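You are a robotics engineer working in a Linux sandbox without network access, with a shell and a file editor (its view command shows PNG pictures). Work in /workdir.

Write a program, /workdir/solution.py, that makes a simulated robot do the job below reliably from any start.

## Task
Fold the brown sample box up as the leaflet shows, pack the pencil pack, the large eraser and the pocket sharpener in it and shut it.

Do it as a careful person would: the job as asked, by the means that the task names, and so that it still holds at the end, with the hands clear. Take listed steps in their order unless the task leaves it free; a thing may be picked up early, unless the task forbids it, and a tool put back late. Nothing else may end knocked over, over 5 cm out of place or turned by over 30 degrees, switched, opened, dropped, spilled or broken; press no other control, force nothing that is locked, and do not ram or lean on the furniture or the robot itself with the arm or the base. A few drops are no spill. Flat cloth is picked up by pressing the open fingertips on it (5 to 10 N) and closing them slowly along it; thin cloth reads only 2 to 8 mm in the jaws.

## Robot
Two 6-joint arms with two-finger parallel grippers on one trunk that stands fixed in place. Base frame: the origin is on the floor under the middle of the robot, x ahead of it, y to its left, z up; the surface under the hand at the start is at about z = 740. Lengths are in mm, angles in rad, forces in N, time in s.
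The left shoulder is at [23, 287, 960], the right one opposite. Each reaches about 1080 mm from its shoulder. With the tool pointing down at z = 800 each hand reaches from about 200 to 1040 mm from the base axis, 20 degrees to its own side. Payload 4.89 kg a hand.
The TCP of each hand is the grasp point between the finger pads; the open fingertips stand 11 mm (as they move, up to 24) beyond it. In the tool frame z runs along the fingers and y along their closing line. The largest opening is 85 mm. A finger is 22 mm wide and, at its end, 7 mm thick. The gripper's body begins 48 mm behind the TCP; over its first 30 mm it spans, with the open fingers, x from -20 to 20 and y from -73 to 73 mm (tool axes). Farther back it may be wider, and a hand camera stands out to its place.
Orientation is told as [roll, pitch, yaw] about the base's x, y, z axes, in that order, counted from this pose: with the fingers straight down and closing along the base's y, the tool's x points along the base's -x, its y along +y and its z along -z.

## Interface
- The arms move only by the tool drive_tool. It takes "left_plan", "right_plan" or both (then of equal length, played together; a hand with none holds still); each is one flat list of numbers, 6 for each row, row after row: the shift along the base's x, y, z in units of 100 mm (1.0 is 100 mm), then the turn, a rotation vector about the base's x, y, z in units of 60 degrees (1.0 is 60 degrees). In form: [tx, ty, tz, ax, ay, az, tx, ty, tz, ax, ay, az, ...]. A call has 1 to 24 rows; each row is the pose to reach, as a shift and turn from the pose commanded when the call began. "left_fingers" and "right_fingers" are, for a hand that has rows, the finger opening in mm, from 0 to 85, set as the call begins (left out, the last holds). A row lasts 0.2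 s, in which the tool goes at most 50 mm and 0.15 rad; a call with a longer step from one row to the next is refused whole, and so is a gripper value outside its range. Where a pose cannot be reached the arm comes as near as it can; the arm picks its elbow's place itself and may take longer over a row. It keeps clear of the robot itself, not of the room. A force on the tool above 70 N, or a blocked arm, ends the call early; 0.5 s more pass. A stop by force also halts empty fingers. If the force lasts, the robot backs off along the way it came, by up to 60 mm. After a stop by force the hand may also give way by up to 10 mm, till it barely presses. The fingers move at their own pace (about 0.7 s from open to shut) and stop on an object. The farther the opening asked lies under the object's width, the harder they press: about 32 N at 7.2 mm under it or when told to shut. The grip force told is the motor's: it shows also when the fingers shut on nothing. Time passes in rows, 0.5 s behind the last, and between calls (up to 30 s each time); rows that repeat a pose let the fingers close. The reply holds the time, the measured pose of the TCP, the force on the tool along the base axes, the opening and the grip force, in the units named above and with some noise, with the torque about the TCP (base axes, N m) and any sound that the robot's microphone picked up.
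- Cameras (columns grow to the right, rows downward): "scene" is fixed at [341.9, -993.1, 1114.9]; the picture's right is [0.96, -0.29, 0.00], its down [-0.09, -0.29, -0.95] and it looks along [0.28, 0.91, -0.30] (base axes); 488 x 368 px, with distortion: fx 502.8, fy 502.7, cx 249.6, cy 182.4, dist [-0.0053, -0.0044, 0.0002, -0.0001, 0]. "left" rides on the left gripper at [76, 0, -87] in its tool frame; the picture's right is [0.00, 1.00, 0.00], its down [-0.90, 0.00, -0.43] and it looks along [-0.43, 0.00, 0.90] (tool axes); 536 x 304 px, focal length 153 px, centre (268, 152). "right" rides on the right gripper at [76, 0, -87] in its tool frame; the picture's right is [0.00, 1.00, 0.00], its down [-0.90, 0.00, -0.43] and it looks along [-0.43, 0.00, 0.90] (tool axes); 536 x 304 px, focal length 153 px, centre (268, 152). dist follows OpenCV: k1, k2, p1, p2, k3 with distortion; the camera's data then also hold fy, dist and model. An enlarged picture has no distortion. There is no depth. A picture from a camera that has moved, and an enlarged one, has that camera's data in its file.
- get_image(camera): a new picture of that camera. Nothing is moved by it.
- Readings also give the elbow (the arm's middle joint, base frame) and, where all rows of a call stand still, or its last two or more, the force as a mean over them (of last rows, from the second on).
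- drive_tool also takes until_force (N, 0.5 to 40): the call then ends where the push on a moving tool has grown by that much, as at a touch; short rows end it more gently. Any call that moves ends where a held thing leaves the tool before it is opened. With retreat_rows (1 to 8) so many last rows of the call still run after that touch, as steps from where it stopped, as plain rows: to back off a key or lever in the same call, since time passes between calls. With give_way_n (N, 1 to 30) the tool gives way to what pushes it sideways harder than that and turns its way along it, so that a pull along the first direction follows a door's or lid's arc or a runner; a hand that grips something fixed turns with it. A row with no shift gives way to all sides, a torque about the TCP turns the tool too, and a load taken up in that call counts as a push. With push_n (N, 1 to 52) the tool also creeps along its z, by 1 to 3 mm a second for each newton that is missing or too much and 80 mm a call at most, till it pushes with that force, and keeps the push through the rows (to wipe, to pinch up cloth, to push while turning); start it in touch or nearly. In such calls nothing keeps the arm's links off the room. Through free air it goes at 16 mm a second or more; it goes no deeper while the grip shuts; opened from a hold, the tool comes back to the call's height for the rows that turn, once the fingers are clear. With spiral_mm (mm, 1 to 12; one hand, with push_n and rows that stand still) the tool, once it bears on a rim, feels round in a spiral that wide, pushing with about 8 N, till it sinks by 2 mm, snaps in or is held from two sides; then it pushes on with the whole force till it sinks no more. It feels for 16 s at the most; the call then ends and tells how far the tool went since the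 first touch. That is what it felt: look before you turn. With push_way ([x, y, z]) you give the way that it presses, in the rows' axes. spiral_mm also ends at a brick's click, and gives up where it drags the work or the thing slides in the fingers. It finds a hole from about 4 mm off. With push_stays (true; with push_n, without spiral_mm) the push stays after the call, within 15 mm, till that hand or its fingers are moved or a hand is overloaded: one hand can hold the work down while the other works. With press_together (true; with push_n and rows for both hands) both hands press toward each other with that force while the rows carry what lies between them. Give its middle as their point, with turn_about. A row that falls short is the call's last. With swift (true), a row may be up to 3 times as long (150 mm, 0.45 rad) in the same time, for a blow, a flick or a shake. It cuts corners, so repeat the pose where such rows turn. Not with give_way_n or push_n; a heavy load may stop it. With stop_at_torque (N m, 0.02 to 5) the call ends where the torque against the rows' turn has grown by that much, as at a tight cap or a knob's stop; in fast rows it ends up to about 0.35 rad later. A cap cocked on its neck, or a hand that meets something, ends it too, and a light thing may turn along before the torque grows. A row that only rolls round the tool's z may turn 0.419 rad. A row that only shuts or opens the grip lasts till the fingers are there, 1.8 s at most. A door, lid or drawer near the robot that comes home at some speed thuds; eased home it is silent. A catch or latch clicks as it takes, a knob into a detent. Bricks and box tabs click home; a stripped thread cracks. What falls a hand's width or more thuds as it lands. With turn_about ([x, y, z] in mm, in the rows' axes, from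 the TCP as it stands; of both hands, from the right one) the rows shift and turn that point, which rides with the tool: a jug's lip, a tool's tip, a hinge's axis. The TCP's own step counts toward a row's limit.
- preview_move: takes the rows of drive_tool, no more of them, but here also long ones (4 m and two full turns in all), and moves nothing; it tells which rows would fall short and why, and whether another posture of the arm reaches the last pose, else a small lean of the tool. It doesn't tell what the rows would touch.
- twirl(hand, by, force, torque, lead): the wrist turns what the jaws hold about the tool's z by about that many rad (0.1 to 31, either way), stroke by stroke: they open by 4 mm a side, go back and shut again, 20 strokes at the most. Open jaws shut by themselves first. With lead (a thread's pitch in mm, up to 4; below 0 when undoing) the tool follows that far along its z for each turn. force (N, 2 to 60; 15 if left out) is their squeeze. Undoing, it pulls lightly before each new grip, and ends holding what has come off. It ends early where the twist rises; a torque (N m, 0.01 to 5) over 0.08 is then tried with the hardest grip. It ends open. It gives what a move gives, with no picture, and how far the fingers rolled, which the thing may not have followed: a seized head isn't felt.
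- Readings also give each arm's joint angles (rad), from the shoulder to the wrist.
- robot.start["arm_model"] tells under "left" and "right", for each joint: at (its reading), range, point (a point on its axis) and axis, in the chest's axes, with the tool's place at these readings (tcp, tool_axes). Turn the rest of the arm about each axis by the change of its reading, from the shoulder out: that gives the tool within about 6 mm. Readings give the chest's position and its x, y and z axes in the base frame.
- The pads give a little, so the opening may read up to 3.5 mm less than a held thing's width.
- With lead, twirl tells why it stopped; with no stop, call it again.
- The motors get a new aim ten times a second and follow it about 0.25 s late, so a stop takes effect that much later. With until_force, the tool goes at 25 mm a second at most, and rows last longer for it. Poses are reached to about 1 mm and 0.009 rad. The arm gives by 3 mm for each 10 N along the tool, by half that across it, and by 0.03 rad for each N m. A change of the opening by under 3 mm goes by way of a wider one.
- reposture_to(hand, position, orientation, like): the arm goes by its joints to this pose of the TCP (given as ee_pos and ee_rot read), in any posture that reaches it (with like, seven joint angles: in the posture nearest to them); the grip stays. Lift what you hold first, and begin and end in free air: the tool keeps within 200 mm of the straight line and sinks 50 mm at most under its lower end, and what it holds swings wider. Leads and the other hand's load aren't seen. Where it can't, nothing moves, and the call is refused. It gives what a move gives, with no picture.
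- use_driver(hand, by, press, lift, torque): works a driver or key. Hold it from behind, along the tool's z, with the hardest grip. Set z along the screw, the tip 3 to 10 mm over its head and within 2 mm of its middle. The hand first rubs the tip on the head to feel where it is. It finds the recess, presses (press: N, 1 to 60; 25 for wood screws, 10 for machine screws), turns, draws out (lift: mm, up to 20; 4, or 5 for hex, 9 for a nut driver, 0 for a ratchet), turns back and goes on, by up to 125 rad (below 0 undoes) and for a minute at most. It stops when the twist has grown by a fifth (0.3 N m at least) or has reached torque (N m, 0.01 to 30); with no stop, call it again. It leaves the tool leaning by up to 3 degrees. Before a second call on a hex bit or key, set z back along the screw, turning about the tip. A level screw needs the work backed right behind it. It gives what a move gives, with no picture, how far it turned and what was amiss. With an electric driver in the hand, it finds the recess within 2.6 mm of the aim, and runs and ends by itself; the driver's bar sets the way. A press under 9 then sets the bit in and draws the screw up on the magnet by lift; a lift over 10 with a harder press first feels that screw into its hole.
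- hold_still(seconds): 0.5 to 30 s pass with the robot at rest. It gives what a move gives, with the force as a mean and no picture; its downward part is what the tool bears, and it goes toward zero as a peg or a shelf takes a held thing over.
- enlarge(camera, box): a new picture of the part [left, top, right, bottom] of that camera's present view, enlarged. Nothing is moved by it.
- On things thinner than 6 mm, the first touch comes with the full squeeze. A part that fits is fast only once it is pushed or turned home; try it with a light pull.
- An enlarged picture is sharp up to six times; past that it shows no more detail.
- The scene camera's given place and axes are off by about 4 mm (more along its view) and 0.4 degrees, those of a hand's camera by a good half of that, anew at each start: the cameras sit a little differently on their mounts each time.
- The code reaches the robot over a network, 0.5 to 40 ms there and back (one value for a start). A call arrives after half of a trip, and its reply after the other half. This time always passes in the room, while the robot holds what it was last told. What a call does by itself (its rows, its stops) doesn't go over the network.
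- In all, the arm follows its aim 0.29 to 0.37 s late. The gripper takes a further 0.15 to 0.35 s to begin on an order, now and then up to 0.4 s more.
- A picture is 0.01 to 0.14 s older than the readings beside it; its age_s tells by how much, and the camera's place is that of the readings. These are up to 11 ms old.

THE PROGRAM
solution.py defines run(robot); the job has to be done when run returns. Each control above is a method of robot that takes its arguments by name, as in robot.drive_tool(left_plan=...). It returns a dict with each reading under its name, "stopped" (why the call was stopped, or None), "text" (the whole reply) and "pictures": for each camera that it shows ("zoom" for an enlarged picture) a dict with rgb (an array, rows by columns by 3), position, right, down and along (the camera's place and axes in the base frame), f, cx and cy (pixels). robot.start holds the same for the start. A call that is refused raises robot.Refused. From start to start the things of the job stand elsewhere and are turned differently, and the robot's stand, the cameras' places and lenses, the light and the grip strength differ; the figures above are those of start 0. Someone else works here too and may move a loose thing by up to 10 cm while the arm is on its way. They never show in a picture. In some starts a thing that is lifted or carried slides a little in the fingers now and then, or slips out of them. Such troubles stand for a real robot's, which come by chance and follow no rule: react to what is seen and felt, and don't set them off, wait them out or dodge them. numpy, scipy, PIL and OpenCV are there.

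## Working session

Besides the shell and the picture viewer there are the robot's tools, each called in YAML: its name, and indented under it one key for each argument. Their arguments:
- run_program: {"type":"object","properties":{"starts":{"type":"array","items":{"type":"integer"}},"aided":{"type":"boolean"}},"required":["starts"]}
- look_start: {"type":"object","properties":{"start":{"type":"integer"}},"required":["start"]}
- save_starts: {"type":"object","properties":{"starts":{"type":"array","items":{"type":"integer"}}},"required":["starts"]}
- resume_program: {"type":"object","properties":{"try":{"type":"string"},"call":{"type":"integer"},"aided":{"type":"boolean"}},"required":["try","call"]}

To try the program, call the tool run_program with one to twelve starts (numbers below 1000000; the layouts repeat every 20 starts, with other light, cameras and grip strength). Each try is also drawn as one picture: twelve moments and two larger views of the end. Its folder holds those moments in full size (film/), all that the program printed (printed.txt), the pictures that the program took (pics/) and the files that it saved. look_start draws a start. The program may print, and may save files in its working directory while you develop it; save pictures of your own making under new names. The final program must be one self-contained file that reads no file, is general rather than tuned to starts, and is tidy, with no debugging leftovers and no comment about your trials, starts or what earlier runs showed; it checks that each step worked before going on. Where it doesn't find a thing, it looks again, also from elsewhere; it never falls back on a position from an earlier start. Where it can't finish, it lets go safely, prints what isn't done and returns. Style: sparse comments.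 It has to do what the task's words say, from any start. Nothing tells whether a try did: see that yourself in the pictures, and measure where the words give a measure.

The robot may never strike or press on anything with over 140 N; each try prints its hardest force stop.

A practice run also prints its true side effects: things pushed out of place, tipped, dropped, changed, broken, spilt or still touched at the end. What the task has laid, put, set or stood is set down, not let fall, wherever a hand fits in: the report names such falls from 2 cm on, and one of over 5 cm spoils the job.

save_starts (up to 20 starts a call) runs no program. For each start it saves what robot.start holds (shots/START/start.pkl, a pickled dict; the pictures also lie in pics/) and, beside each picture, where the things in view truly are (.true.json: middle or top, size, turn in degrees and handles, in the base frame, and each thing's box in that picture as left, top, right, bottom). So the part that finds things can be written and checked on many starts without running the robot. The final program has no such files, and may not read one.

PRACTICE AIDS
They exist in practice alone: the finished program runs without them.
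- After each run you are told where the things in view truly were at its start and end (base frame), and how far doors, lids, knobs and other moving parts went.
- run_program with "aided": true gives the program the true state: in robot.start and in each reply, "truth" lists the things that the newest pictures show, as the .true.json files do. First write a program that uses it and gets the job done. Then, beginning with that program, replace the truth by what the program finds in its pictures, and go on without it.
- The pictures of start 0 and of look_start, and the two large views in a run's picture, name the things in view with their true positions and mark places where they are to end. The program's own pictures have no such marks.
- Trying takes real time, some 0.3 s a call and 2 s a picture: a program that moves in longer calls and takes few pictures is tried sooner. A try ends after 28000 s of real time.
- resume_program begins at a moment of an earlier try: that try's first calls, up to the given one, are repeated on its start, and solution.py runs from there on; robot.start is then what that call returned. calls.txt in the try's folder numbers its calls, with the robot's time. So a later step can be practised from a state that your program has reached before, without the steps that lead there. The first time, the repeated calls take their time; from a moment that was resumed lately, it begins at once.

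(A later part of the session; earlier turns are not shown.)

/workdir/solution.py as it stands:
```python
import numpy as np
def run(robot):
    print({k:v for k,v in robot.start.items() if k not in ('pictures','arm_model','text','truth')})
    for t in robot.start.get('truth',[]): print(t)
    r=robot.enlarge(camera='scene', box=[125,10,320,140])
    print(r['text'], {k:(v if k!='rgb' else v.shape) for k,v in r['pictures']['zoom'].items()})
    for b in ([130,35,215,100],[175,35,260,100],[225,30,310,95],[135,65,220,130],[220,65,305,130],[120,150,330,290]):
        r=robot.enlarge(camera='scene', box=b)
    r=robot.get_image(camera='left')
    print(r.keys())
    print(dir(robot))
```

run_program:
  starts: [5]
  aided: true

```text
start 5: the program ran to its end; ended at 0 s after 8 calls; force stops 0; side effects: none; picture: runs/002_start5/film.png
truly, at the start (base frame, mm): brown sample box middle [582.0, -106.0, 741.0], turned -2.0 degrees; pencil pack middle [663.0, -465.0, 748.0], turned 130.0 degrees; brown sample box inside top [582.0, -104.0, 743.0], turned -2.0 degrees; large eraser middle [676.0, 293.0, 748.0], turned -175.0 degrees; pocket sharpener middle [885.0, 298.0, 749.0], turned 27.0 degrees; brown sample box lid flap middle [592.0, 196.0, 741.0], turned to 0.0 degrees (shut 90.0, open 0.0); brown sample box lid middle [588.0, 100.0, 741.0], turned to 0.0 degrees (shut 90.0, open 0.0); brown sample box right lid wing middle [716.0, 99.0, 741.0], turned to 0.0 degrees (shut 90.0, open 0.0); brown sample box back wall middle [585.0, 0.0, 741.0], turned to -0.0 degrees (shut 90.0, open 0.0); brown sample box left lid wing middle [461.0, 108.0, 741.0], turned to 0.0 degrees (shut 90.0, open 0.0); brown sample box inner wall middle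 [576.0, -266.0, 741.0], turned to -0.0 degrees (shut 90.0, open 0.0); brown sample box right back ear middle [723.0, -5.0, 741.0], turned to 0.0 degrees (shut 90.0, open 0.0); brown sample box right front ear middle [716.0, -218.0, 741.0], turned to -0.0 degrees (shut 90.0, open 0.0); brown sample box wall top middle [577.0, -239.0, 741.0], turned to -0.0 degrees (shut 90.0, open 0.0); brown sample box front wall middle [578.0, -211.0, 741.0], turned to -0.0 degrees (shut 90.0, open 0.0); brown sample box right side middle [720.0, -110.0, 741.0], turned to 0.0 degrees (shut 90.0, open 0.0)
truly, at the end (base frame, mm): brown sample box middle [582.0, -106.0, 741.0], turned -2.0 degrees; pencil pack middle [663.0, -465.0, 748.0], turned 130.0 degrees; brown sample box inside top [582.0, -104.0, 743.0], turned -2.0 degrees; large eraser middle [676.0, 293.0, 748.0], turned -175.0 degrees; pocket sharpener middle [885.0, 298.0, 749.0], turned 27.0 degrees; brown sample box lid flap middle [592.0, 196.0, 741.0], turned to 0.0 degrees (shut 90.0, open 0.0); brown sample box lid middle [588.0, 100.0, 741.0], turned to 0.0 degrees (shut 90.0, open 0.0); brown sample box right lid wing middle [716.0, 99.0, 741.0], turned to 0.0 degrees (shut 90.0, open 0.0); brown sample box back wall middle [585.0, 0.0, 741.0], turned to -0.0 degrees (shut 90.0, open 0.0); brown sample box left lid wing middle [461.0, 108.0, 741.0], turned to 0.0 degrees (shut 90.0, open 0.0); brown sample box inner wall middle [576.0, -266.0, 741.0], turned to -0.0 degrees (shut 90.0, open 0.0); brown sample box right back ear middle [723.0, -5.0, 741.0], turned to 0.0 degrees (shut 90.0, open 0.0); brown sample box right front ear middle [716.0, -218.0, 741.0], turned to -0.0 degrees (shut 90.0, open 0.0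); brown sample box wall top middle [577.0, -239.0, 741.0], turned to -0.0 degrees (shut 90.0, open 0.0); brown sample box front wall middle [578.0, -211.0, 741.0], turned to -0.0 degrees (shut 90.0, open 0.0); brown sample box right side middle [720.0, -110.0, 741.0], turned to 0.0 degrees (shut 90.0, open 0.0)
truly, parts that move: brown sample box lid flap turns from 90 (shut) to 0 (open) degrees: 0 at the start, 0 to 0 on the way, 0 at the end; brown sample box lid turns from 90 (shut) to 0 (open) degrees: 0 at the start, 0 to 0 on the way, 0 at the end; brown sample box right lid wing turns from 90 (shut) to 0 (open) degrees: 0 at the start, 0 to 0 on the way, 0 at the end; brown sample box back wall turns from 90 (shut) to 0 (open) degrees: -0 at the start, -0 to -0 on the way, -0 at the end; brown sample box left lid wing turns from 90 (shut) to 0 (open) degrees: 0 at the start, 0 to 0 on the way, 0 at the end; brown sample box inner wall turns from 90 (shut) to 0 (open) degrees: -0 at the start, -0 to -0 on the way, -0 at the end; brown sample box right back ear turns from 90 (shut) to 0 (open) degrees: 0 at the start, 0 to 0 on the way, 0 at the end; brown sample box right front ear turns from 90 (shut) to 0 (open) degrees: -0 at the start, -0 to -0 on the way, -0 at the end
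0, 0.0]}
{'name': 'brown sample box back wall', 'centre': [585.0, 0.0, 741.0], 'moves': 'turns', 'axis': [1.0, -0.03, 0.0], 'pivot': [584.0, -24.0, 741.0], 'now': -0.0, 'shut_open': [90.0, 0.0]}
{'name': 'brown sample box left lid wing', 'centre': [461.0, 108.0, 741.0], 'handles': [[448.0, 119.0, 741.0]], 'moves': 'turns', 'axis': [0.03, 1.0, 0.0], 'pivot': [479.0, 104.0, 741.0], 'now': 0.0, 'shut_open': [90.0, 0.0]}
{'name': 'brown sample box inner wall', 'centre': [576.0, -266.0, 741.0], 'handles': [[576.0, -281.0, 741.0]], 'moves': 'turns', 'axis': [-1.0, 0.03, 0.0], 'pivot': [577.0, -242.0, 741.0], 'now': -0.0, 'shut_open': [90.0, 0.0]}
{'name': 'brown sample box right back ear', 'centre': [723.0, -5.0, 741.0], 'handles': [[719.0, 15.0, 741.0]], 'moves': 'turns', 'axis': [1.0, -0.03, 0.0], 'pivot': [723.0, -32.0, 741.0], 'now': 0.0, 'shut_open': [90.0, 0.0]}
{'name': 'brown sample box right front ear', 'centre': [716.0, -218.0, 741.0], 'handles': [[711.0, -240.0, 741.0]], 'moves': 'turns', 'axis': [-1.0, 0.03, 0.0], 'pivot': [718.0, -188.0, 741.0], 'now': -0.0, 'shut_open': [90.0, 0.0]}
{'name': 'brown sample box wall top', 'centre': [577.0, -239.0, 741.0], 'moves': 'turns', 'axis': [-1.0, 0.03, 0.0], 'pivot': [577.0, -235.0, 741.0], 'now': -0.0, 'shut_open': [90.0, 0.0]}
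{'name': 'brown sample box front wall', 'centre': [578.0, -211.0, 741.0], 'moves': 'turns', 'axis': [-1.0, 0.03, 0.0], 'pivot': [579.0, -187.0, 741.0], 'now': -0.0, 'shut_open': [90.0, 0.0]}
{'name': 'brown sample box right side', 'centre': [720.0, -110.0, 741.0], 'moves': 'turns', 'axis': [-0.03, -1.0, 0.0], 'pivot': [696.0, -110.0, 741.0], 'now': 0.0, 'shut_open': [90.0, 0.0]}
2.50 times; it has an f, cx and cy of its own {'position': array([ 298.1,  -83.6, 1830.9]), 'right': array([-0.0541, -0.9985,  0.    ]), 'down': array([-0.9434,  0.0511, -0.3278]), 'along': array([ 0.3274, -0.0177, -0.9447]), 'f': 1068.5, 'cx': 311.8, 'cy': 454.9, 'age_s': 0.033, 'rgb': (372, 488, 3)}
dict_keys(['stopped', 'text', 'taken', 'truth', 'pictures'])
['Refused', '__class__', '__delattr__', '__dict__', '__dir__', '__doc__', '__eq__', '__firstlineno__', '__format__', '__ge__', '__getattr__', '__getattribute__', '__getstate__', '__gt__', '__hash__', '__init__', '__init_subclass__', '__le__', '__lt__', '__module__', '__ne__', '__new__', '__reduce__', '__reduce_ex__', '__repr__', '__setattr__', '__sizeof__', '__static_attributes__', '__str__', '__subclasshook__', '__weakref__', '_answer', '_n', 'start']
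```

```bash
cd /workdir && ls -R runs/002_start5 && cat runs/002_start5/calls.txt && python3 - <<'E'
from PIL import Image
import glob
fs=sorted(glob.glob('runs/002_start5/pics/*zoom*.png'))
print(fs)
W=Image.new('RGB',(732*3,560*2))
for j,f in enumerate(fs[:6]):
    im=Image.open(f); W.paste(im.resize((int(im.width*1.5),int(im.height*1.5)),Image.LANCZOS),((j%3)*732,(j//3)*560))
W.save('view/leaf.png')
E
```

```text
runs/002_start5:
calls.txt
film
film.png
pics
printed.txt
solution.py

runs/002_start5/film:
00_0s.png
01_0s.png
02_0s.png
03_0s.png
04_0s.png
05_0s.png
06_0s.png
07_0s.png
08_0s.png
09_0s.png
10_0s.png
11_0s.png

runs/002_start5/pics:
000_left.json
000_left.png
000_right.json
000_right.png
000_scene.json
000_scene.png
001_zoom.json
001_zoom.png
002_zoom.json
002_zoom.png
003_zoom.json
003_zoom.png
004_zoom.json
004_zoom.png
005_zoom.json
005_zoom.png
006_zoom.json
006_zoom.png
007_zoom.json
007_zoom.png
008_left.json
008_left.png
1 0.0 s enlarge
2 0.1 s enlarge
3 0.1 s enlarge
4 0.1 s enlarge
5 0.1 s enlarge
6 0.1 s enlarge
7 0.1 s enlarge
8 0.1 s get_image
['runs/002_start5/pics/001_zoom.png', 'runs/002_start5/pics/002_zoom.png', 'runs/002_start5/pics/003_zoom.png', 'runs/002_start5/pics/004_zoom.png', 'runs/002_start5/pics/005_zoom.png', 'runs/002_start5/pics/006_zoom.png', 'runs/002_start5/pics/007_zoom.png']
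```

View /workdir/view/leaf.png

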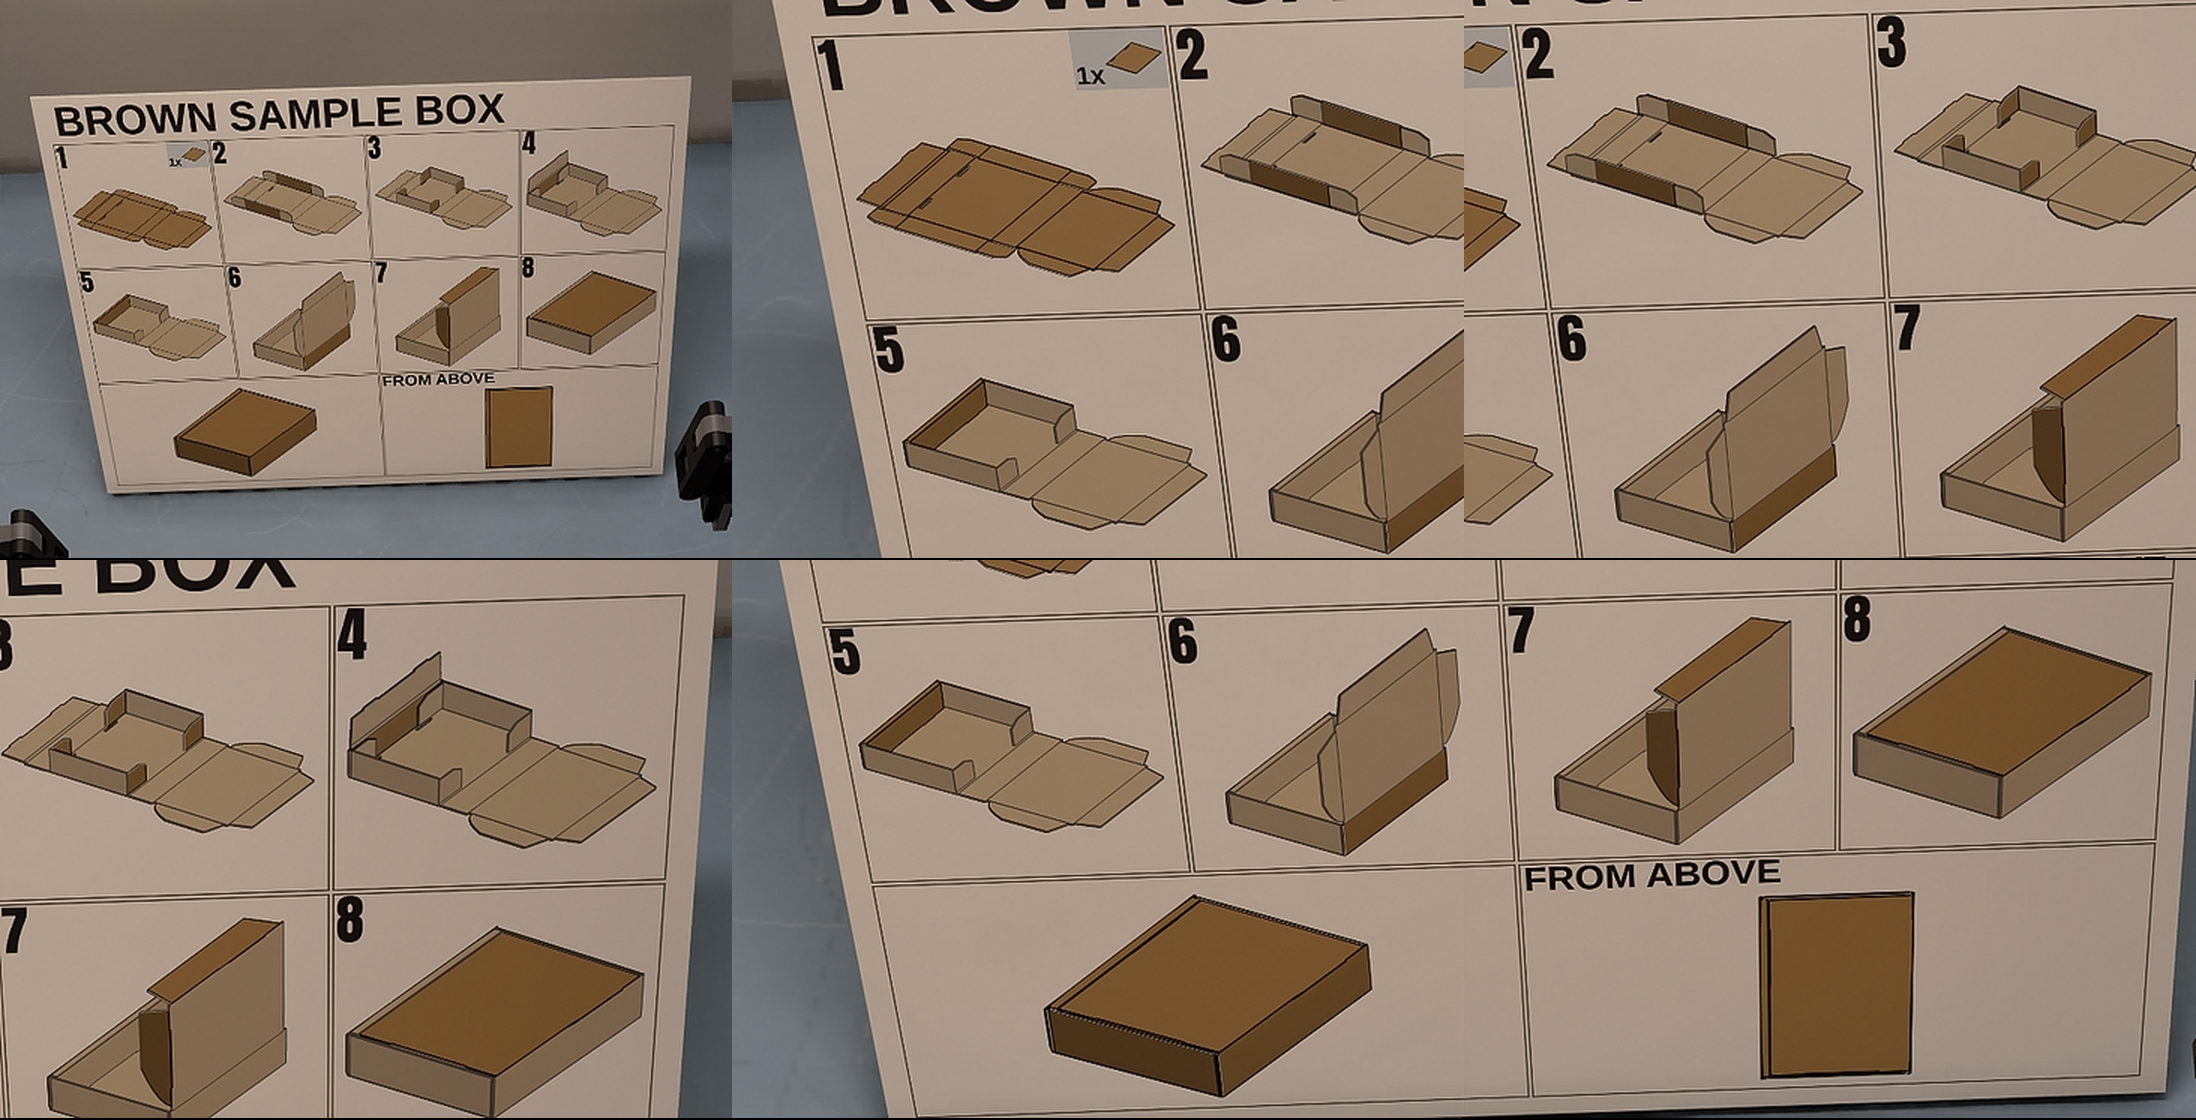

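```bash
cd /workdir && python3 - <<'E'
import json, numpy as np, collections
D=collections.defaultdict(lambda: collections.defaultdict(list))
for i in range(20):
    th={}
    for c in ['scene','left','right']:
        for t in json.load(open(f'shots/{i}/pics/000_{c}.true.json'))['things']:
            th[t['name']]=t
    b=th['brown sample box']
    c=np.array(b['centre']); 
    # refine yaw
    a=np.radians(b['yaw'])
    t=th['brown sample box lid flap']; u=th['brown sample box inner wall']
    d=np.array(t['centre'])-np.array(u['centre']); a=np.arctan2(d[1],d[0])-np.pi/2
    R=np.array([[np.cos(a),-np.sin(a),0],[np.sin(a),np.cos(a),0],[0,0,1]])
    for n,t in th.items():
        if 'pivot' in t:
            D[n]['centre'].append((np.array(t['centre'])-c)@R)
            D[n]['pivot'].append((np.array(t['pivot'])-c)@R)
            D[n]['axis'].append(np.array(t['axis'])@R)
            if 'handles' in t: D[n]['handle'].append((np.array(t['handles'][0])-c)@R)
for n,d in D.items():
    print(n[17:].ljust(16), len(d['centre']), {k:np.round(np.mean(v,0),1).tolist() for k,v in d.items()})
E
```

```text
left lid wing    14 {'centre': [-127.7, 209.3, 0.0], 'pivot': [-109.4, 206.3, 0.0], 'axis': [-0.0, 1.0, 0.0], 'handle': [-141.3, 220.3, 0.0]}
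right front ear  17 {'centre': [138.1, -107.5, 0.0], 'pivot': [138.8, -78.2, 0.0], 'axis': [-1.0, -0.0, 0.0], 'handle': [133.8, -130.3, 0.0]}
lid              19 {'centre': [0.1, 206.2, 0.0], 'pivot': [0.1, 129.5, 0.0], 'axis': [1.0, 0.0, 0.0]}
left back ear    11 {'centre': [-137.8, 105.2, 0.0], 'pivot': [-138.6, 78.1, 0.0], 'axis': [1.0, 0.0, 0.0], 'handle': [-127.9, 125.8, 0.0]}
lid flap         20 {'centre': [0.1, 302.3, 0.0], 'pivot': [0.0, 282.6, 0.0], 'axis': [1.0, 0.0, 0.0], 'handle': [0.1, 314.6, 0.0]}
right side       8 {'centre': [138.3, -0.1, 0.0], 'pivot': [114.1, -0.1, 0.0], 'axis': [-0.0, -1.0, 0.0]}
back wall        17 {'centre': [0.0, 105.7, 0.0], 'pivot': [-0.1, 81.6, 0.0], 'axis': [1.0, 0.0, 0.0]}
front wall       20 {'centre': [0.1, -105.9, 0.0], 'pivot': [0.2, -81.6, 0.0], 'axis': [-1.0, -0.0, 0.0]}
wall top         20 {'centre': [0.1, -133.2, 0.0], 'pivot': [0.1, -129.6, 0.0], 'axis': [-1.0, -0.0, 0.0]}
inner wall       20 {'centre': [0.1, -160.0, 0.0], 'pivot': [0.1, -136.5, 0.0], 'axis': [-1.0, -0.0, 0.0], 'handle': [0.1, -175.8, 0.0]}
right back ear   9 {'centre': [138.0, 105.3, 0.0], 'pivot': [138.7, 78.3, 0.0], 'axis': [1.0, 0.0, 0.0], 'handle': [133.7, 125.8, 0.0]}
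right lid wing   13 {'centre': [127.8, 209.3, 0.0], 'pivot': [109.6, 206.4, 0.0], 'axis': [0.0, -1.0, 0.0], 'handle': [141.5, 220.3, 0.0]}
left front ear   16 {'centre': [-138.0, -107.5, 0.0], 'pivot': [-138.9, -78.3, 0.0], 'axis': [-1.0, -0.0, 0.0], 'handle': [-128.2, -130.3, 0.0]}
left side        13 {'centre': [-138.2, -0.1, 0.0], 'pivot': [-113.8, -0.2, 0.0], 'axis': [-0.0, 1.0, 0.0]}
```

View /workdir/runs/002_start5/film.png

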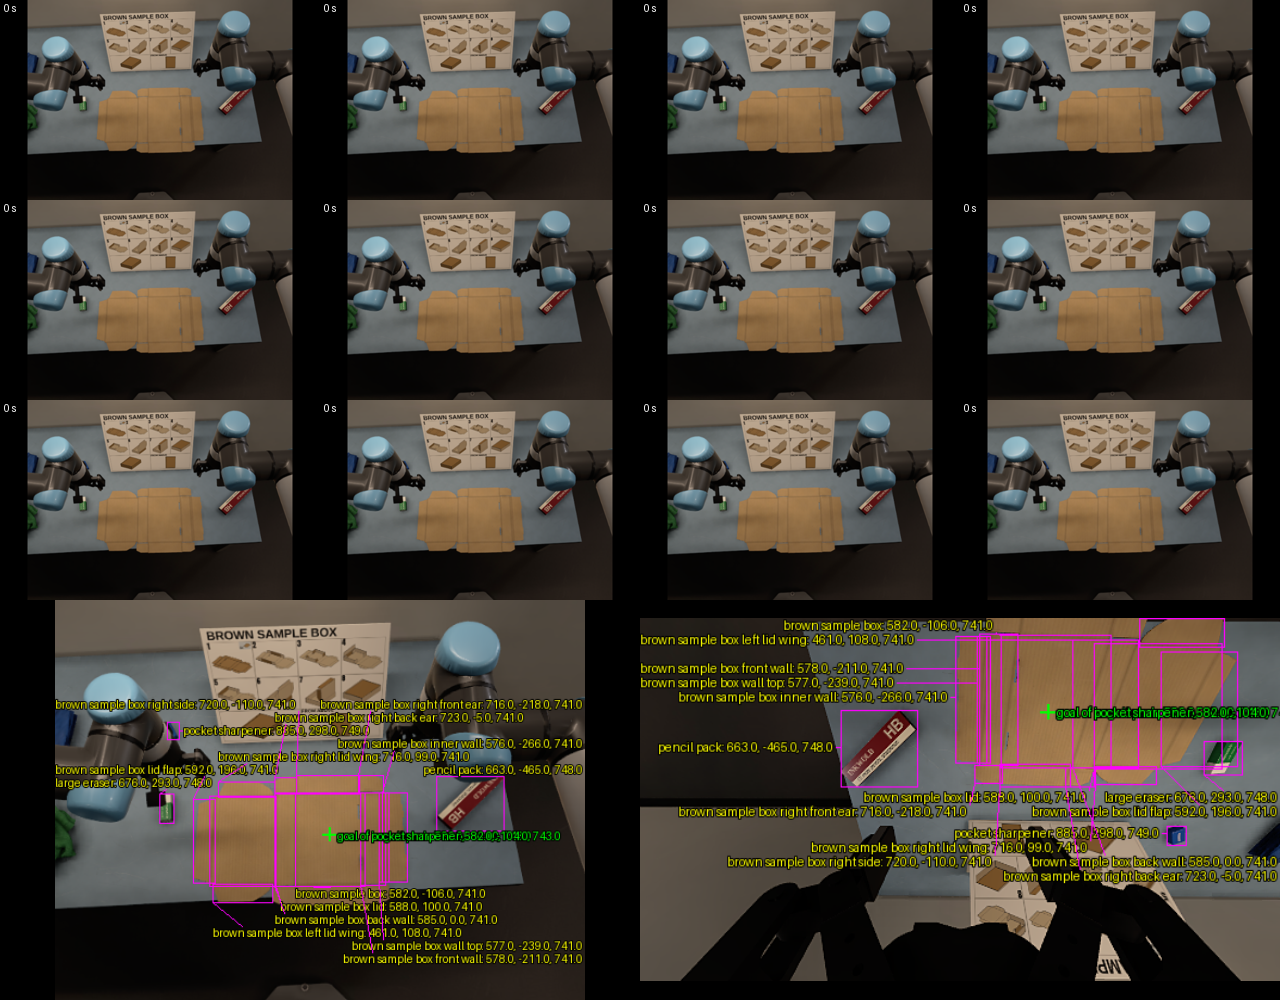

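```bash
cd /workdir && cat > dev/base.py <<'E'
import numpy as np, cv2, json, pickle
from scipy.spatial.transform import Rotation as Rot
R0=np.diag([-1.,1.,-1.])
HANDS=('left','right')
def rv(v): return Rot.from_rotvec(np.asarray(v,float)).as_matrix()
def Rx(d): return rv([np.radians(d),0,0])
def Ry(d): return rv([0,np.radians(d),0])
def Rz(d): return rv([0,0,np.radians(d)])
def logR(R): return Rot.from_matrix(R).as_rotvec()
def A(*a): return np.array(a,float)
class Bot:
    def __init__(s,robot):
        s.r=robot; s.last=robot.start; s.cmd={}; s.grip={}
        s.n=0
        for h in HANDS:
            s.cmd[h]=s.pose(h); s.grip[h]=s.last[h+'_grip_width']
    def pose(s,h):
        return np.array(s.last[h+'_ee_pos'],float), Rot.from_euler('xyz',s.last[h+'_ee_rot']).as_matrix()@R0
    def force(s,h): return np.array(s.last[h+'_force'],float)
    def rows(s,h,way,step,turn):
        p,R=s.cmd[h]; out=[]
        for q,Q in way:
            w=logR(Q@R.T)
            n=max(1,int(np.ceil(max(np.linalg.norm(q-p)/step,np.linalg.norm(w)/turn)-1e-9)))
            out+=[(p+(q-p)*k/n, rv(w*k/n)@R) for k in range(1,n+1)]
            p,R=q,Q
        return out
    def go(s,left=None,right=None,lf=None,rf=None,step=40,turn=0.14,wait=0,**kw):
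        P={}
        for h,way,f in (('left',left,lf),('right',right,rf)):
            if way is None and f is not None: way=[s.cmd[h]]
            if way is None: continue
            if isinstance(way,tuple): way=[way]
            P[h]=s.rows(h,way,step,turn)
        n=max(len(v) for v in P.values())+wait
        for h in P: P[h]+=[P[h][-1]]*(n-len(P[h]))
        for i in range(0,n,24):
            a=dict(kw)
            for h,f in (('left',lf),('right',rf)):
                if h not in P: continue
                p,R=s.cmd[h]
                a[h+'_plan']=[float(x) for q,Q in P[h][i:i+24] for x in (*((q-p)/100),*(logR(Q@R.T)/(np.pi/3)))]
                if f is not None and i==0: a[h+'_fingers']=float(f); s.grip[h]=f
            s.last=s.r.drive_tool(**a); s.n+=1
            for h in P: s.cmd[h]=P[h][i:i+24][-1]
            if s.last['stopped'] or 'push_n' in kw or 'give_way_n' in kw:
                for h in P: s.cmd[h]=s.pose(h)
            if s.last['stopped']: break
        return s.last
    def say(s,tag=''):
        L=s.last
        print(tag,'t',L.get('time'),'stop',L.get('stopped'),*[f"{h[0]}: p{L[h+'_ee_pos']} e{np.round(np.array(L[h+'_ee_pos'])-s.cmd[h][0],1).tolist()} F{L[h+'_force']} w{L[h+'_grip_width']}" for h in HANDS])
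def truth(rep): return {t['name'].replace('brown sample box ',''):t for t in rep.get('truth',[])}
def boxframe(T):
    b=T['brown sample box']; return A(*b['centre'][:2],740.),b['yaw']
E
cat > dev/e1.py <<'E'
def run(robot):
    B=Bot(robot); T=truth(robot.start); c,yaw=boxframe(T)
    for b in ([120,150,200,210],[120,195,200,255],[120,235,200,295],[185,150,265,210],[185,235,265,295],[250,150,330,210],[250,195,330,255],[250,235,330,295]):
        robot.enlarge(camera='scene', box=b)
    r=B.go(left=(A(600,120,900),Rz(-90)@R0), right=(A(560,-200,900),Rz(90)@Rx(0)@R0)); print(r['text']); print(r.keys(), r['pictures'].keys()); B.say()
    print([t['name'] for t in r['truth']])
    r=B.go(left=(A(600,100,900),Rz(-90)@R0),lf=0,rf=0); B.say()
    robot.get_image(camera='left');robot.get_image(camera='right');robot.get_image(camera='scene')
    r=B.go(left=(A(600,0,900),Rx(-80)@R0),right=(A(560,-200,900),Rx(80)@R0),lf=85); B.say()
    robot.get_image(camera='left');robot.get_image(camera='right');robot.get_image(camera='scene')
    robot.enlarge(camera='scene', box=[160,130,340,265])
    print(robot.preview_move(left_plan=[0,0,-1,0,0,0])['text'])
E
cat dev/base.py dev/e1.py > solution.py
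```

```text
(no output)
```

run_program:
  starts: [5]
  aided: true

```text
start 5: the program ran to its end; ended at 8 s after 19 calls; force stops 0; side effects: none; picture: runs/003_start5/film.png
truly, at the start (base frame, mm): brown sample box middle [582.0, -106.0, 741.0], turned -2.0 degrees; pencil pack middle [663.0, -465.0, 748.0], turned 130.0 degrees; brown sample box inside top [582.0, -104.0, 743.0], turned -2.0 degrees; large eraser middle [676.0, 293.0, 748.0], turned -175.0 degrees; pocket sharpener middle [885.0, 298.0, 749.0], turned 27.0 degrees; brown sample box lid flap middle [592.0, 196.0, 741.0], turned to 0.0 degrees (shut 90.0, open 0.0); brown sample box lid middle [588.0, 100.0, 741.0], turned to 0.0 degrees (shut 90.0, open 0.0); brown sample box right lid wing middle [716.0, 99.0, 741.0], turned to 0.0 degrees (shut 90.0, open 0.0); brown sample box back wall middle [585.0, 0.0, 741.0], turned to -0.0 degrees (shut 90.0, open 0.0); brown sample box left lid wing middle [461.0, 108.0, 741.0], turned to 0.0 degrees (shut 90.0, open 0.0); brown sample box inner wall middle [576.0, -266.0, 741.0], turned to -0.0 degrees (shut 90.0, open 0.0); brown sample box right back ear middle [723.0, -5.0, 741.0], turned to 0.0 degrees (shut 90.0, open 0.0); brown sample box right front ear middle [716.0, -218.0, 741.0], turned to -0.0 degrees (shut 90.0, open 0.0); brown sample box wall top middle [577.0, -239.0, 741.0], turned to -0.0 degrees (shut 90.0, open 0.0); brown sample box front wall middle [578.0, -211.0, 741.0], turned to -0.0 degrees (shut 90.0, open 0.0); brown sample box right side middle [720.0, -110.0, 741.0], turned to 0.0 degrees (shut 90.0, open 0.0)
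truly, at the end (base frame, mm): brown sample box middle [582.0, -106.0, 741.0], turned -2.0 degrees; pencil pack middle [663.0, -465.0, 748.0], turned 130.0 degrees; brown sample box inside top [582.0, -104.0, 743.0], turned -2.0 degrees; large eraser middle [676.0, 293.0, 748.0], turned -175.0 degrees; pocket sharpener middle [885.0, 298.0, 749.0], turned 27.0 degrees; brown sample box back wall middle [585.0, 0.0, 741.0], turned to -0.0 degrees (shut 90.0, open 0.0); brown sample box front wall middle [578.0, -211.0, 741.0], turned to -0.0 degrees (shut 90.0, open 0.0); brown sample box wall top middle [577.0, -239.0, 741.0], turned to -0.0 degrees (shut 90.0, open 0.0); brown sample box inner wall middle [576.0, -266.0, 741.0], turned to -0.0 degrees (shut 90.0, open 0.0); brown sample box lid middle [588.0, 100.0, 741.0], turned to 0.0 degrees (shut 90.0, open 0.0); brown sample box left front ear middle [440.0, -209.0, 741.0], turned to -0.0 degrees (shut 90.0, open 0.0); brown sample box right back ear middle [723.0, -5.0, 741.0], turned to 0.0 degrees (shut 90.0, open 0.0); brown sample box left back ear middle [447.0, 4.0, 741.0], turned to 0.0 degrees (shut 90.0, open 0.0); brown sample box left side middle [444.0, -101.0, 741.0], turned to 0.0 degrees (shut 90.0, open 0.0); brown sample box right lid wing middle [716.0, 99.0, 741.0], turned to 0.0 degrees (shut 90.0, open 0.0); brown sample box right front ear middle [716.0, -218.0, 741.0], turned to -0.0 degrees (shut 90.0, open 0.0)
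truly, parts that move: brown sample box lid flap turns from 90 (shut) to 0 (open) degrees: 0 at the start, 0 to 0 on the way, 0 at the end; brown sample box lid turns from 90 (shut) to 0 (open) degrees: 0 at the start, 0 to 0 on the way, 0 at the end; brown sample box right lid wing turns from 90 (shut) to 0 (open) degrees: 0 at the start, 0 to 0 on the way, 0 at the end; brown sample box back wall turns from 90 (shut) to 0 (open) degrees: -0 at the start, -0 to -0 on the way, -0 at the end; brown sample box left lid wing turns from 90 (shut) to 0 (open) degrees: 0 at the start, 0 to 0 on the way, 0 at the end; brown sample box inner wall turns from 90 (shut) to 0 (open) degrees: -0 at the start, -0 to -0 on the way, -0 at the end; brown sample box right back ear turns from 90 (shut) to 0 (open) degrees: 0 at the start, 0 to 0 on the way, 0 at the end; brown sample box right front ear turns from 90 (shut) to 0 (open) degrees: -0 at the start, -0 to -0 on the way, -0 at the end
time: 3.2
left_ee_pos: [600.2, 119.6, 899.3]
left_ee_rot: [-0.002, 0.004, -1.576]
left_force: [0.7, -0.5, 0.1]
left_wrist_torque: [0.0, 0.02, 0.02]
left_grip_width: 85.3
left_grip_force: 0.0
left_joint angles: [0.29, 0.415, 0.0, 1.714, 2.128, 1.573, -1.286]
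left_elbow: [223.1, 365.7, 1346.9]
right_ee_pos: [559.0, -199.6, 899.5]
right_ee_rot: [0.0, 0.004, 1.576]
right_force: [0.4, 1.0, 0.4]
right_wrist_torque: [-0.01, 0.04, -0.02]
right_grip_width: 85.4
right_grip_force: 0.1
right_joint angles: [0.169, 0.264, 0.0, 1.93, 2.194, 1.574, -1.407]
right_elbow: [168.4, -396.1, 1370.6]
left joints allow a turn about the tool's z of: [1.745, -4.189]
right joints allow a turn about the tool's z of: [4.363, -1.571]
chest position: [-0.1, 0.1, 960.1]
chest axes: [[1.0, 0.0, 0.0], [0.0, 1.0, -0.0001], [0.0, 0.0001, 1.0]]
dict_keys(['stopped', 'text', 'time', 'left_ee_pos', 'left_ee_rot', 'left_force', 'left_wrist_torque', 'left_grip_width', 'left_grip_force', 'left_joint angles', 'left_elbow', 'right_ee_pos', 'right_ee_rot', 'right_force', 'right_wrist_torque', 'right_grip_width', 'right_grip_force', 'right_joint angles', 'right_elbow', "left joints allow a turn about the tool's z of", "right joints allow a turn about the tool's z of", 'chest position', 'chest axes', 'truth', 'pictures']) dict_keys([])
 t 3.2 stop None l: p[600.2, 119.6, 899.3] e[0.2, -0.4, -0.7] F[0.7, -0.5, 0.1] w85.3 r: p[559.0, -199.6, 899.5] e[-1.0, 0.4, -0.5] F[0.4, 1.0, 0.4] w85.4
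['brown sample box', 'pencil pack', 'brown sample box inside', 'large eraser', 'pocket sharpener', 'brown sample box lid', 'brown sample box front wall', 'brown sample box wall top', 'brown sample box inner wall', 'brown sample box lid flap', 'brown sample box right lid wing', 'brown sample box left front ear', 'brown sample box back wall', 'brown sample box left lid wing', 'brown sample box left side', 'brown sample box right front ear']
 t 4.7 stop None l: p[599.7, 99.3, 900.1] e[-0.3, -0.7, 0.1] F[-1.3, -0.1, 0.4] w0.1 r: p[559.0, -199.8, 899.5] e[-1.0, 0.2, -0.5] F[0.9, 0.2, 0.7] w0.2
 t 8.3 stop None l: p[599.4, -0.1, 900.1] e[-0.6, -0.1, 0.1] F[0.1, -0.5, -0.5] w85.0 r: p[560.0, -199.5, 899.7] e[0.0, 0.5, -0.3] F[-0.3, 0.8, 0.3] w0.2
every row is in reach
```

```bash
cd /workdir && cat > dev/vw.py <<'E'
import json, glob, numpy as np, cv2, sys, os
from PIL import Image
def load(f):
    d=json.load(open(f[:-4]+'.json')); d={k:(np.array(v) if isinstance(v,list) else v) for k,v in d.items()}
    d['rgb']=np.array(Image.open(f).convert('RGB')); return d
def proj(c,P):
    d=P-c['position']; z=d@c['along']; x=d@c['right']/z; y=d@c['down']/z
    if 'dist' in c:
        k1,k2,p1,p2,k3=c['dist']; r=x*x+y*y; g=1+k1*r+k2*r*r+k3*r**3
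        x,y=x*g+2*p1*x*y+p2*(r+2*x*x), y*g+p1*(r+2*y*y)+2*p2*x*y
    return np.stack([c['cx']+c['f']*x, c['cy']+c.get('fy',c['f'])*y],-1), z
def sheet(files,out,cols=3,scale=1.0,gamma=0.75,label=True):
    ims=[]
    for f in files:
        a=np.array(Image.open(f).convert('RGB')); a=(255*(a/255.)**gamma).astype(np.uint8)
        if scale!=1: a=cv2.resize(a,None,fx=scale,fy=scale,interpolation=cv2.INTER_AREA if scale<1 else cv2.INTER_CUBIC)
        if label: cv2.putText(a,os.path.basename(f)[:-4],(3,14),cv2.FONT_HERSHEY_SIMPLEX,0.45,(255,255,0),1)
        ims.append(a)
    w=max(a.shape[1] for a in ims); h=max(a.shape[0] for a in ims)
    W=np.zeros((h*((len(ims)+cols-1)//cols),w*min(cols,len(ims)),3),np.uint8)
    for j,a in enumerate(ims): W[(j//cols)*h:(j//cols)*h+a.shape[0],(j%cols)*w:(j%cols)*w+a.shape[1]]=a
    Image.fromarray(W).save(out)
if __name__=='__main__':
    run=sorted(glob.glob('/workdir/runs/*'))[-1] if sys.argv[1]=='last' else glob.glob(f'/workdir/runs/{sys.argv[1]}*')[0]
    pat=sys.argv[2]; cols=int(sys.argv[3]); sc=float(sys.argv[4])
    fs=sorted(sum([glob.glob(f'{run}/{p}.png') for p in pat.split(',')],[]))
    if len(sys.argv)>5: fs=eval('fs['+sys.argv[5]+']')
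    print(run,len(fs)); sheet(fs,'/workdir/view/v.png',cols,sc)
E
python3 - <<'E'
import sys; sys.path.insert(0,'/workdir/dev')
from vw import *
fs=sorted(glob.glob('/workdir/runs/003_start5/pics/*zoom.png'))[:8]
S=3
Y,X=np.meshgrid(np.arange(335,-200,-1/S),np.arange(180,-180,-1/S))
a=np.radians(-1.85)
P=np.stack([582+X*np.cos(a)-Y*np.sin(a),-106+X*np.sin(a)+Y*np.cos(a),0*X+742.5],-1)
out=np.zeros(X.shape+(3,),np.uint8)
for f in fs:
    c=load(f); uv,z=proj(c,P); uv=uv.astype(np.float32)-.5
    m=(uv[...,0]>2)&(uv[...,0]<c['rgb'].shape[1]-3)&(uv[...,1]>2)&(uv[...,1]<c['rgb'].shape[0]-3)
    w=cv2.remap(c['rgb'],uv[...,0],uv[...,1],cv2.INTER_LINEAR); out[m]=w[m]
for y in range(-200,340,20):
    u=int((335-y)*S); cv2.line(out,(u,0),(u,8),(255,255,0)); cv2.putText(out,str(y),(u-12,22),0,0.4,(255,255,0))
for x in range(-160,170,20):
    v=int((180-x)*S); cv2.line(out,(0,v),(8,v),(255,255,0)); cv2.putText(out,str(x),(10,v+4),0,0.4,(255,255,0))
Image.fromarray(out).save('/workdir/view/top.png')
E
python3 dev/vw.py 003 'pics/01*' 3 1
```

```text
/workdir/runs/003_start5 7
```

View /workdir/view/top.png

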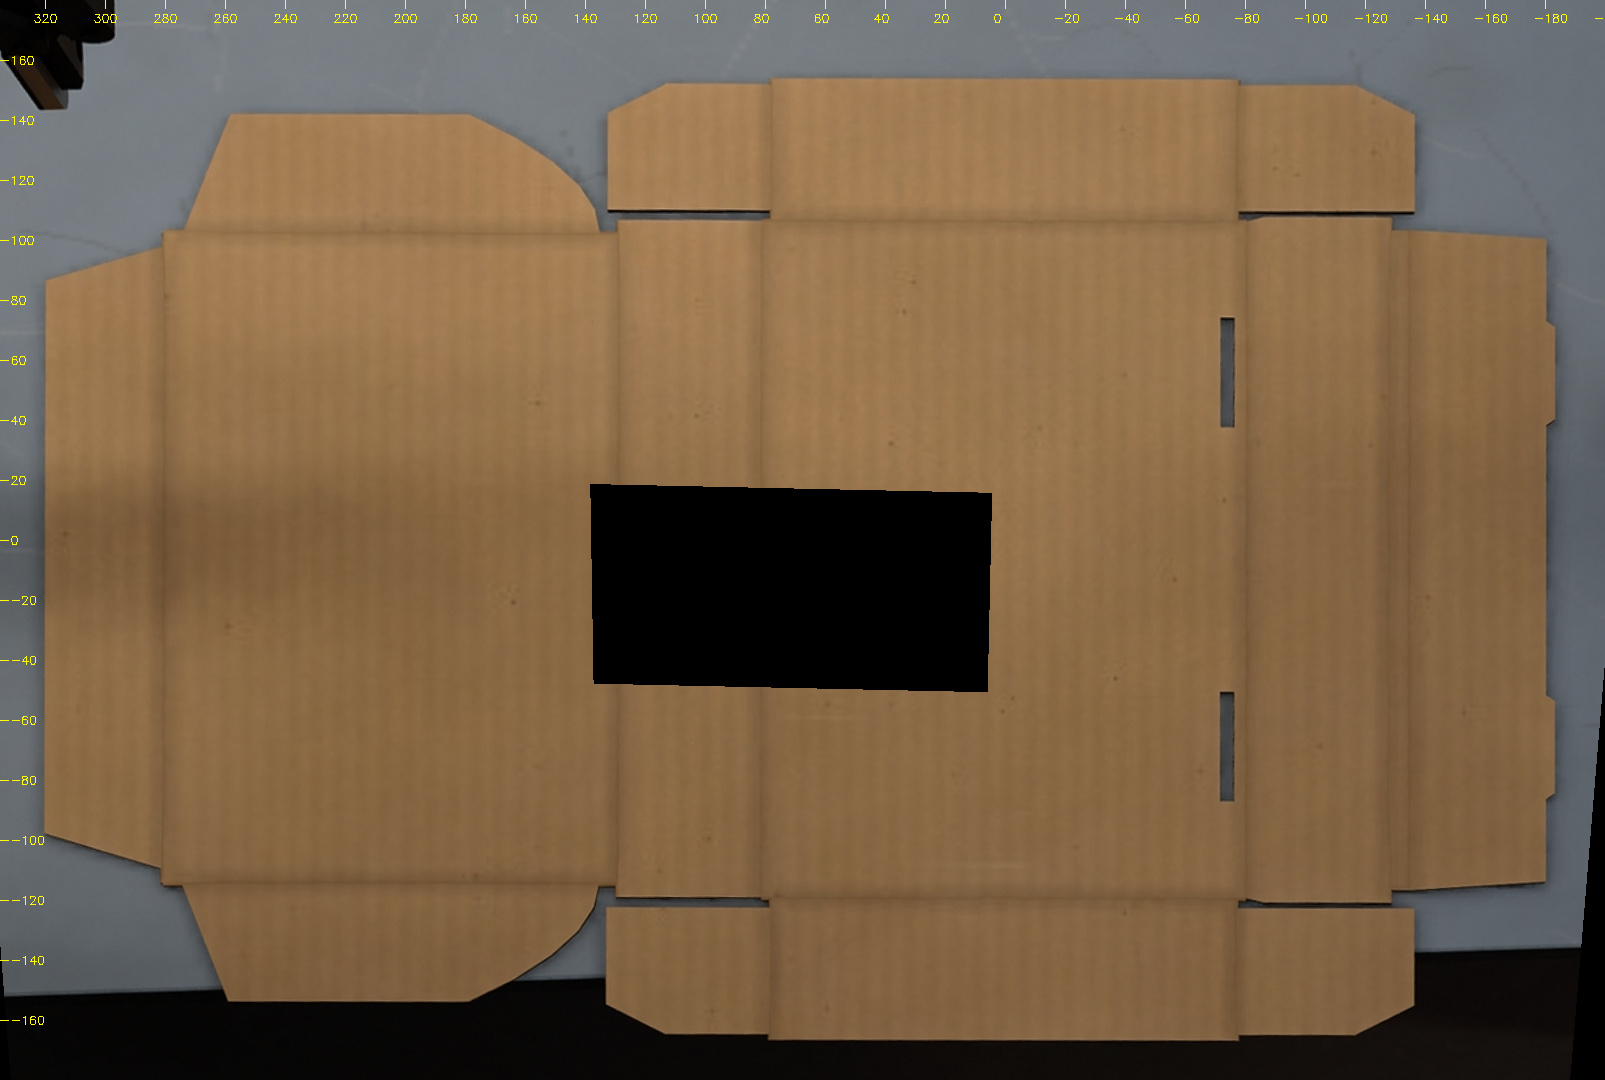

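View /workdir/view/v.png

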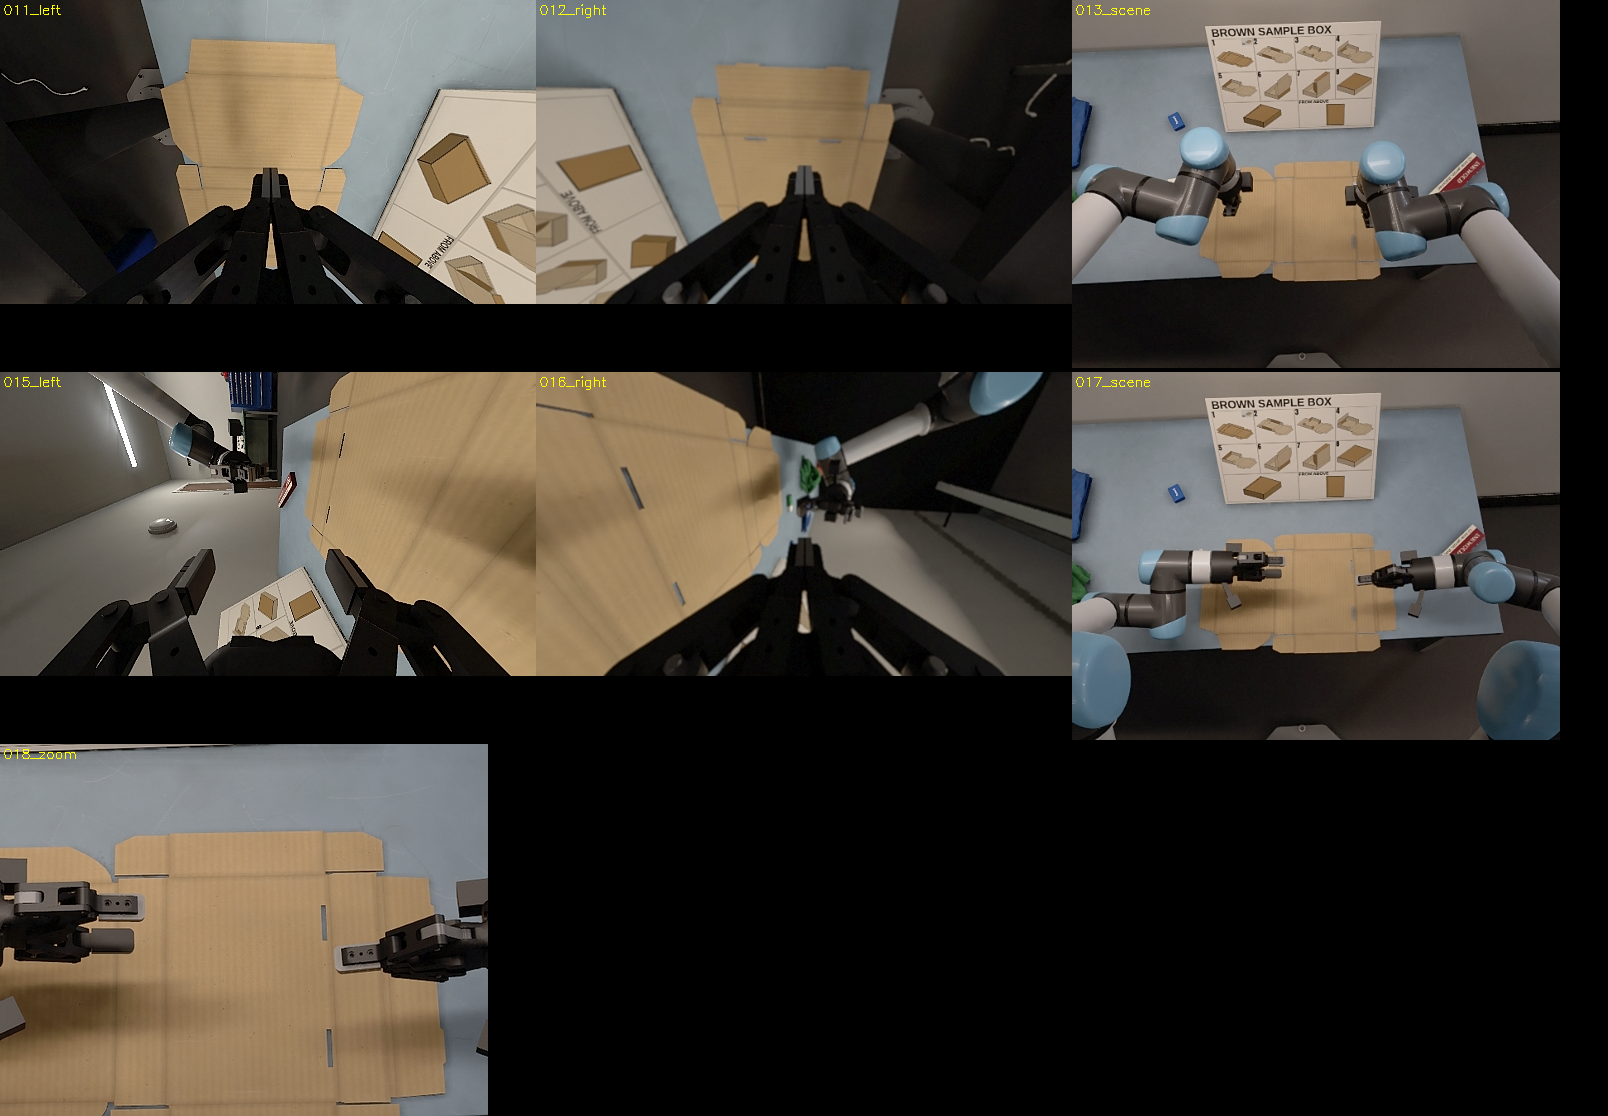

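```bash
cd /workdir && cat >> dev/base.py <<'E'
class Frame:
    def __init__(s,c,yaw): s.c=np.array(c,float); s.R=Rz(yaw); s.yaw=yaw
    def tip(s,p,R=np.eye(3),off=(0,0,24)):
        Q=s.R@R@R0; return s.c+s.R@np.array(p,float)-Q@np.array(off,float), Q
    def where(s,pose,off=(0,0,24)):
        return s.R.T@(pose[0]+pose[1]@np.array(off,float)-s.c)
def angs(rep):
    T=truth(rep); b=T.get('brown sample box')
    return (f"box{b['centre']}/{b['yaw']}/{b['tilt']} " if b else '')+' '.join(f"{''.join(w[0] for w in n.split()) if n!='lid' else n}={t['now']:.0f}" for n,t in sorted(T.items()) if 'now' in t)
def tell(B,F,tag=''):
    L=B.last
    print(tag.ljust(10),f"#{B.n} t{L.get('time')}",(L.get('stopped') or '')[:60],*[f"{h[0]}{np.round(F.where(B.pose(h)),1).tolist()}F{np.round(F.R.T@B.force(h),1).tolist()}" for h in HANDS],angs(L),*[l for l in L['text'].split('\n') if 'sound' in l or 'hear' in l])
E
cat > dev/e2.py <<'E'
def run(robot):
    B=Bot(robot); T=truth(robot.start); c,yaw=boxframe(T); F=Frame(c,yaw)
    RL=Rx(-20); RR=Rx(10)
    B.go(left=F.tip((20,40,40),RL),right=F.tip((175,-30,30)),lf=0,rf=0); tell(B,F)
    B.go(left=F.tip((20,40,8),RL),right=F.tip((175,-30,5))); tell(B,F)
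    B.go(right=F.tip((180,-30,-5)),until_force=3,step=1); tell(B,F,'table'); print(B.last['text'][-400:])
    B.go(left=F.tip((20,40,8),RL),push_n=20,push_stays=True,wait=8); tell(B,F,'hold'); print(B.last['text'][-300:])
    B.go(right=F.tip((180,-30,0.7)),wait=1); tell(B,F)
    B.go(right=F.tip((165,-30,0.7)),until_force=4,step=1); tell(B,F,'edge')
    x0=F.where(B.pose('right'))[0]
    r=x0-11-114
    for a in (10,20,30,40,50):
        t=np.radians(a)
        B.go(right=F.tip((114+11+(r-0.6)*np.cos(t),-30,0.7+r*np.sin(t)*0.9)),step=3); tell(B,F,f'arc{a}')
    robot.enlarge(camera='scene', box=[160,130,340,265])
    for x in (145,135,125):
        B.go(right=F.tip((x,-30,30)),step=5); tell(B,F,f'x{x}')
    for x in (150,125,115,150,105,150,95,150):
        B.go(right=F.tip((x,-30,30)),step=10,wait=3); tell(B,F,f'x{x}')
    B.last=robot.hold_still(seconds=10); tell(B,F,'wait')
    robot.enlarge(camera='scene', box=[160,130,340,265])
E
cat dev/base.py dev/e2.py > solution.py
```

```text
(no output)
```

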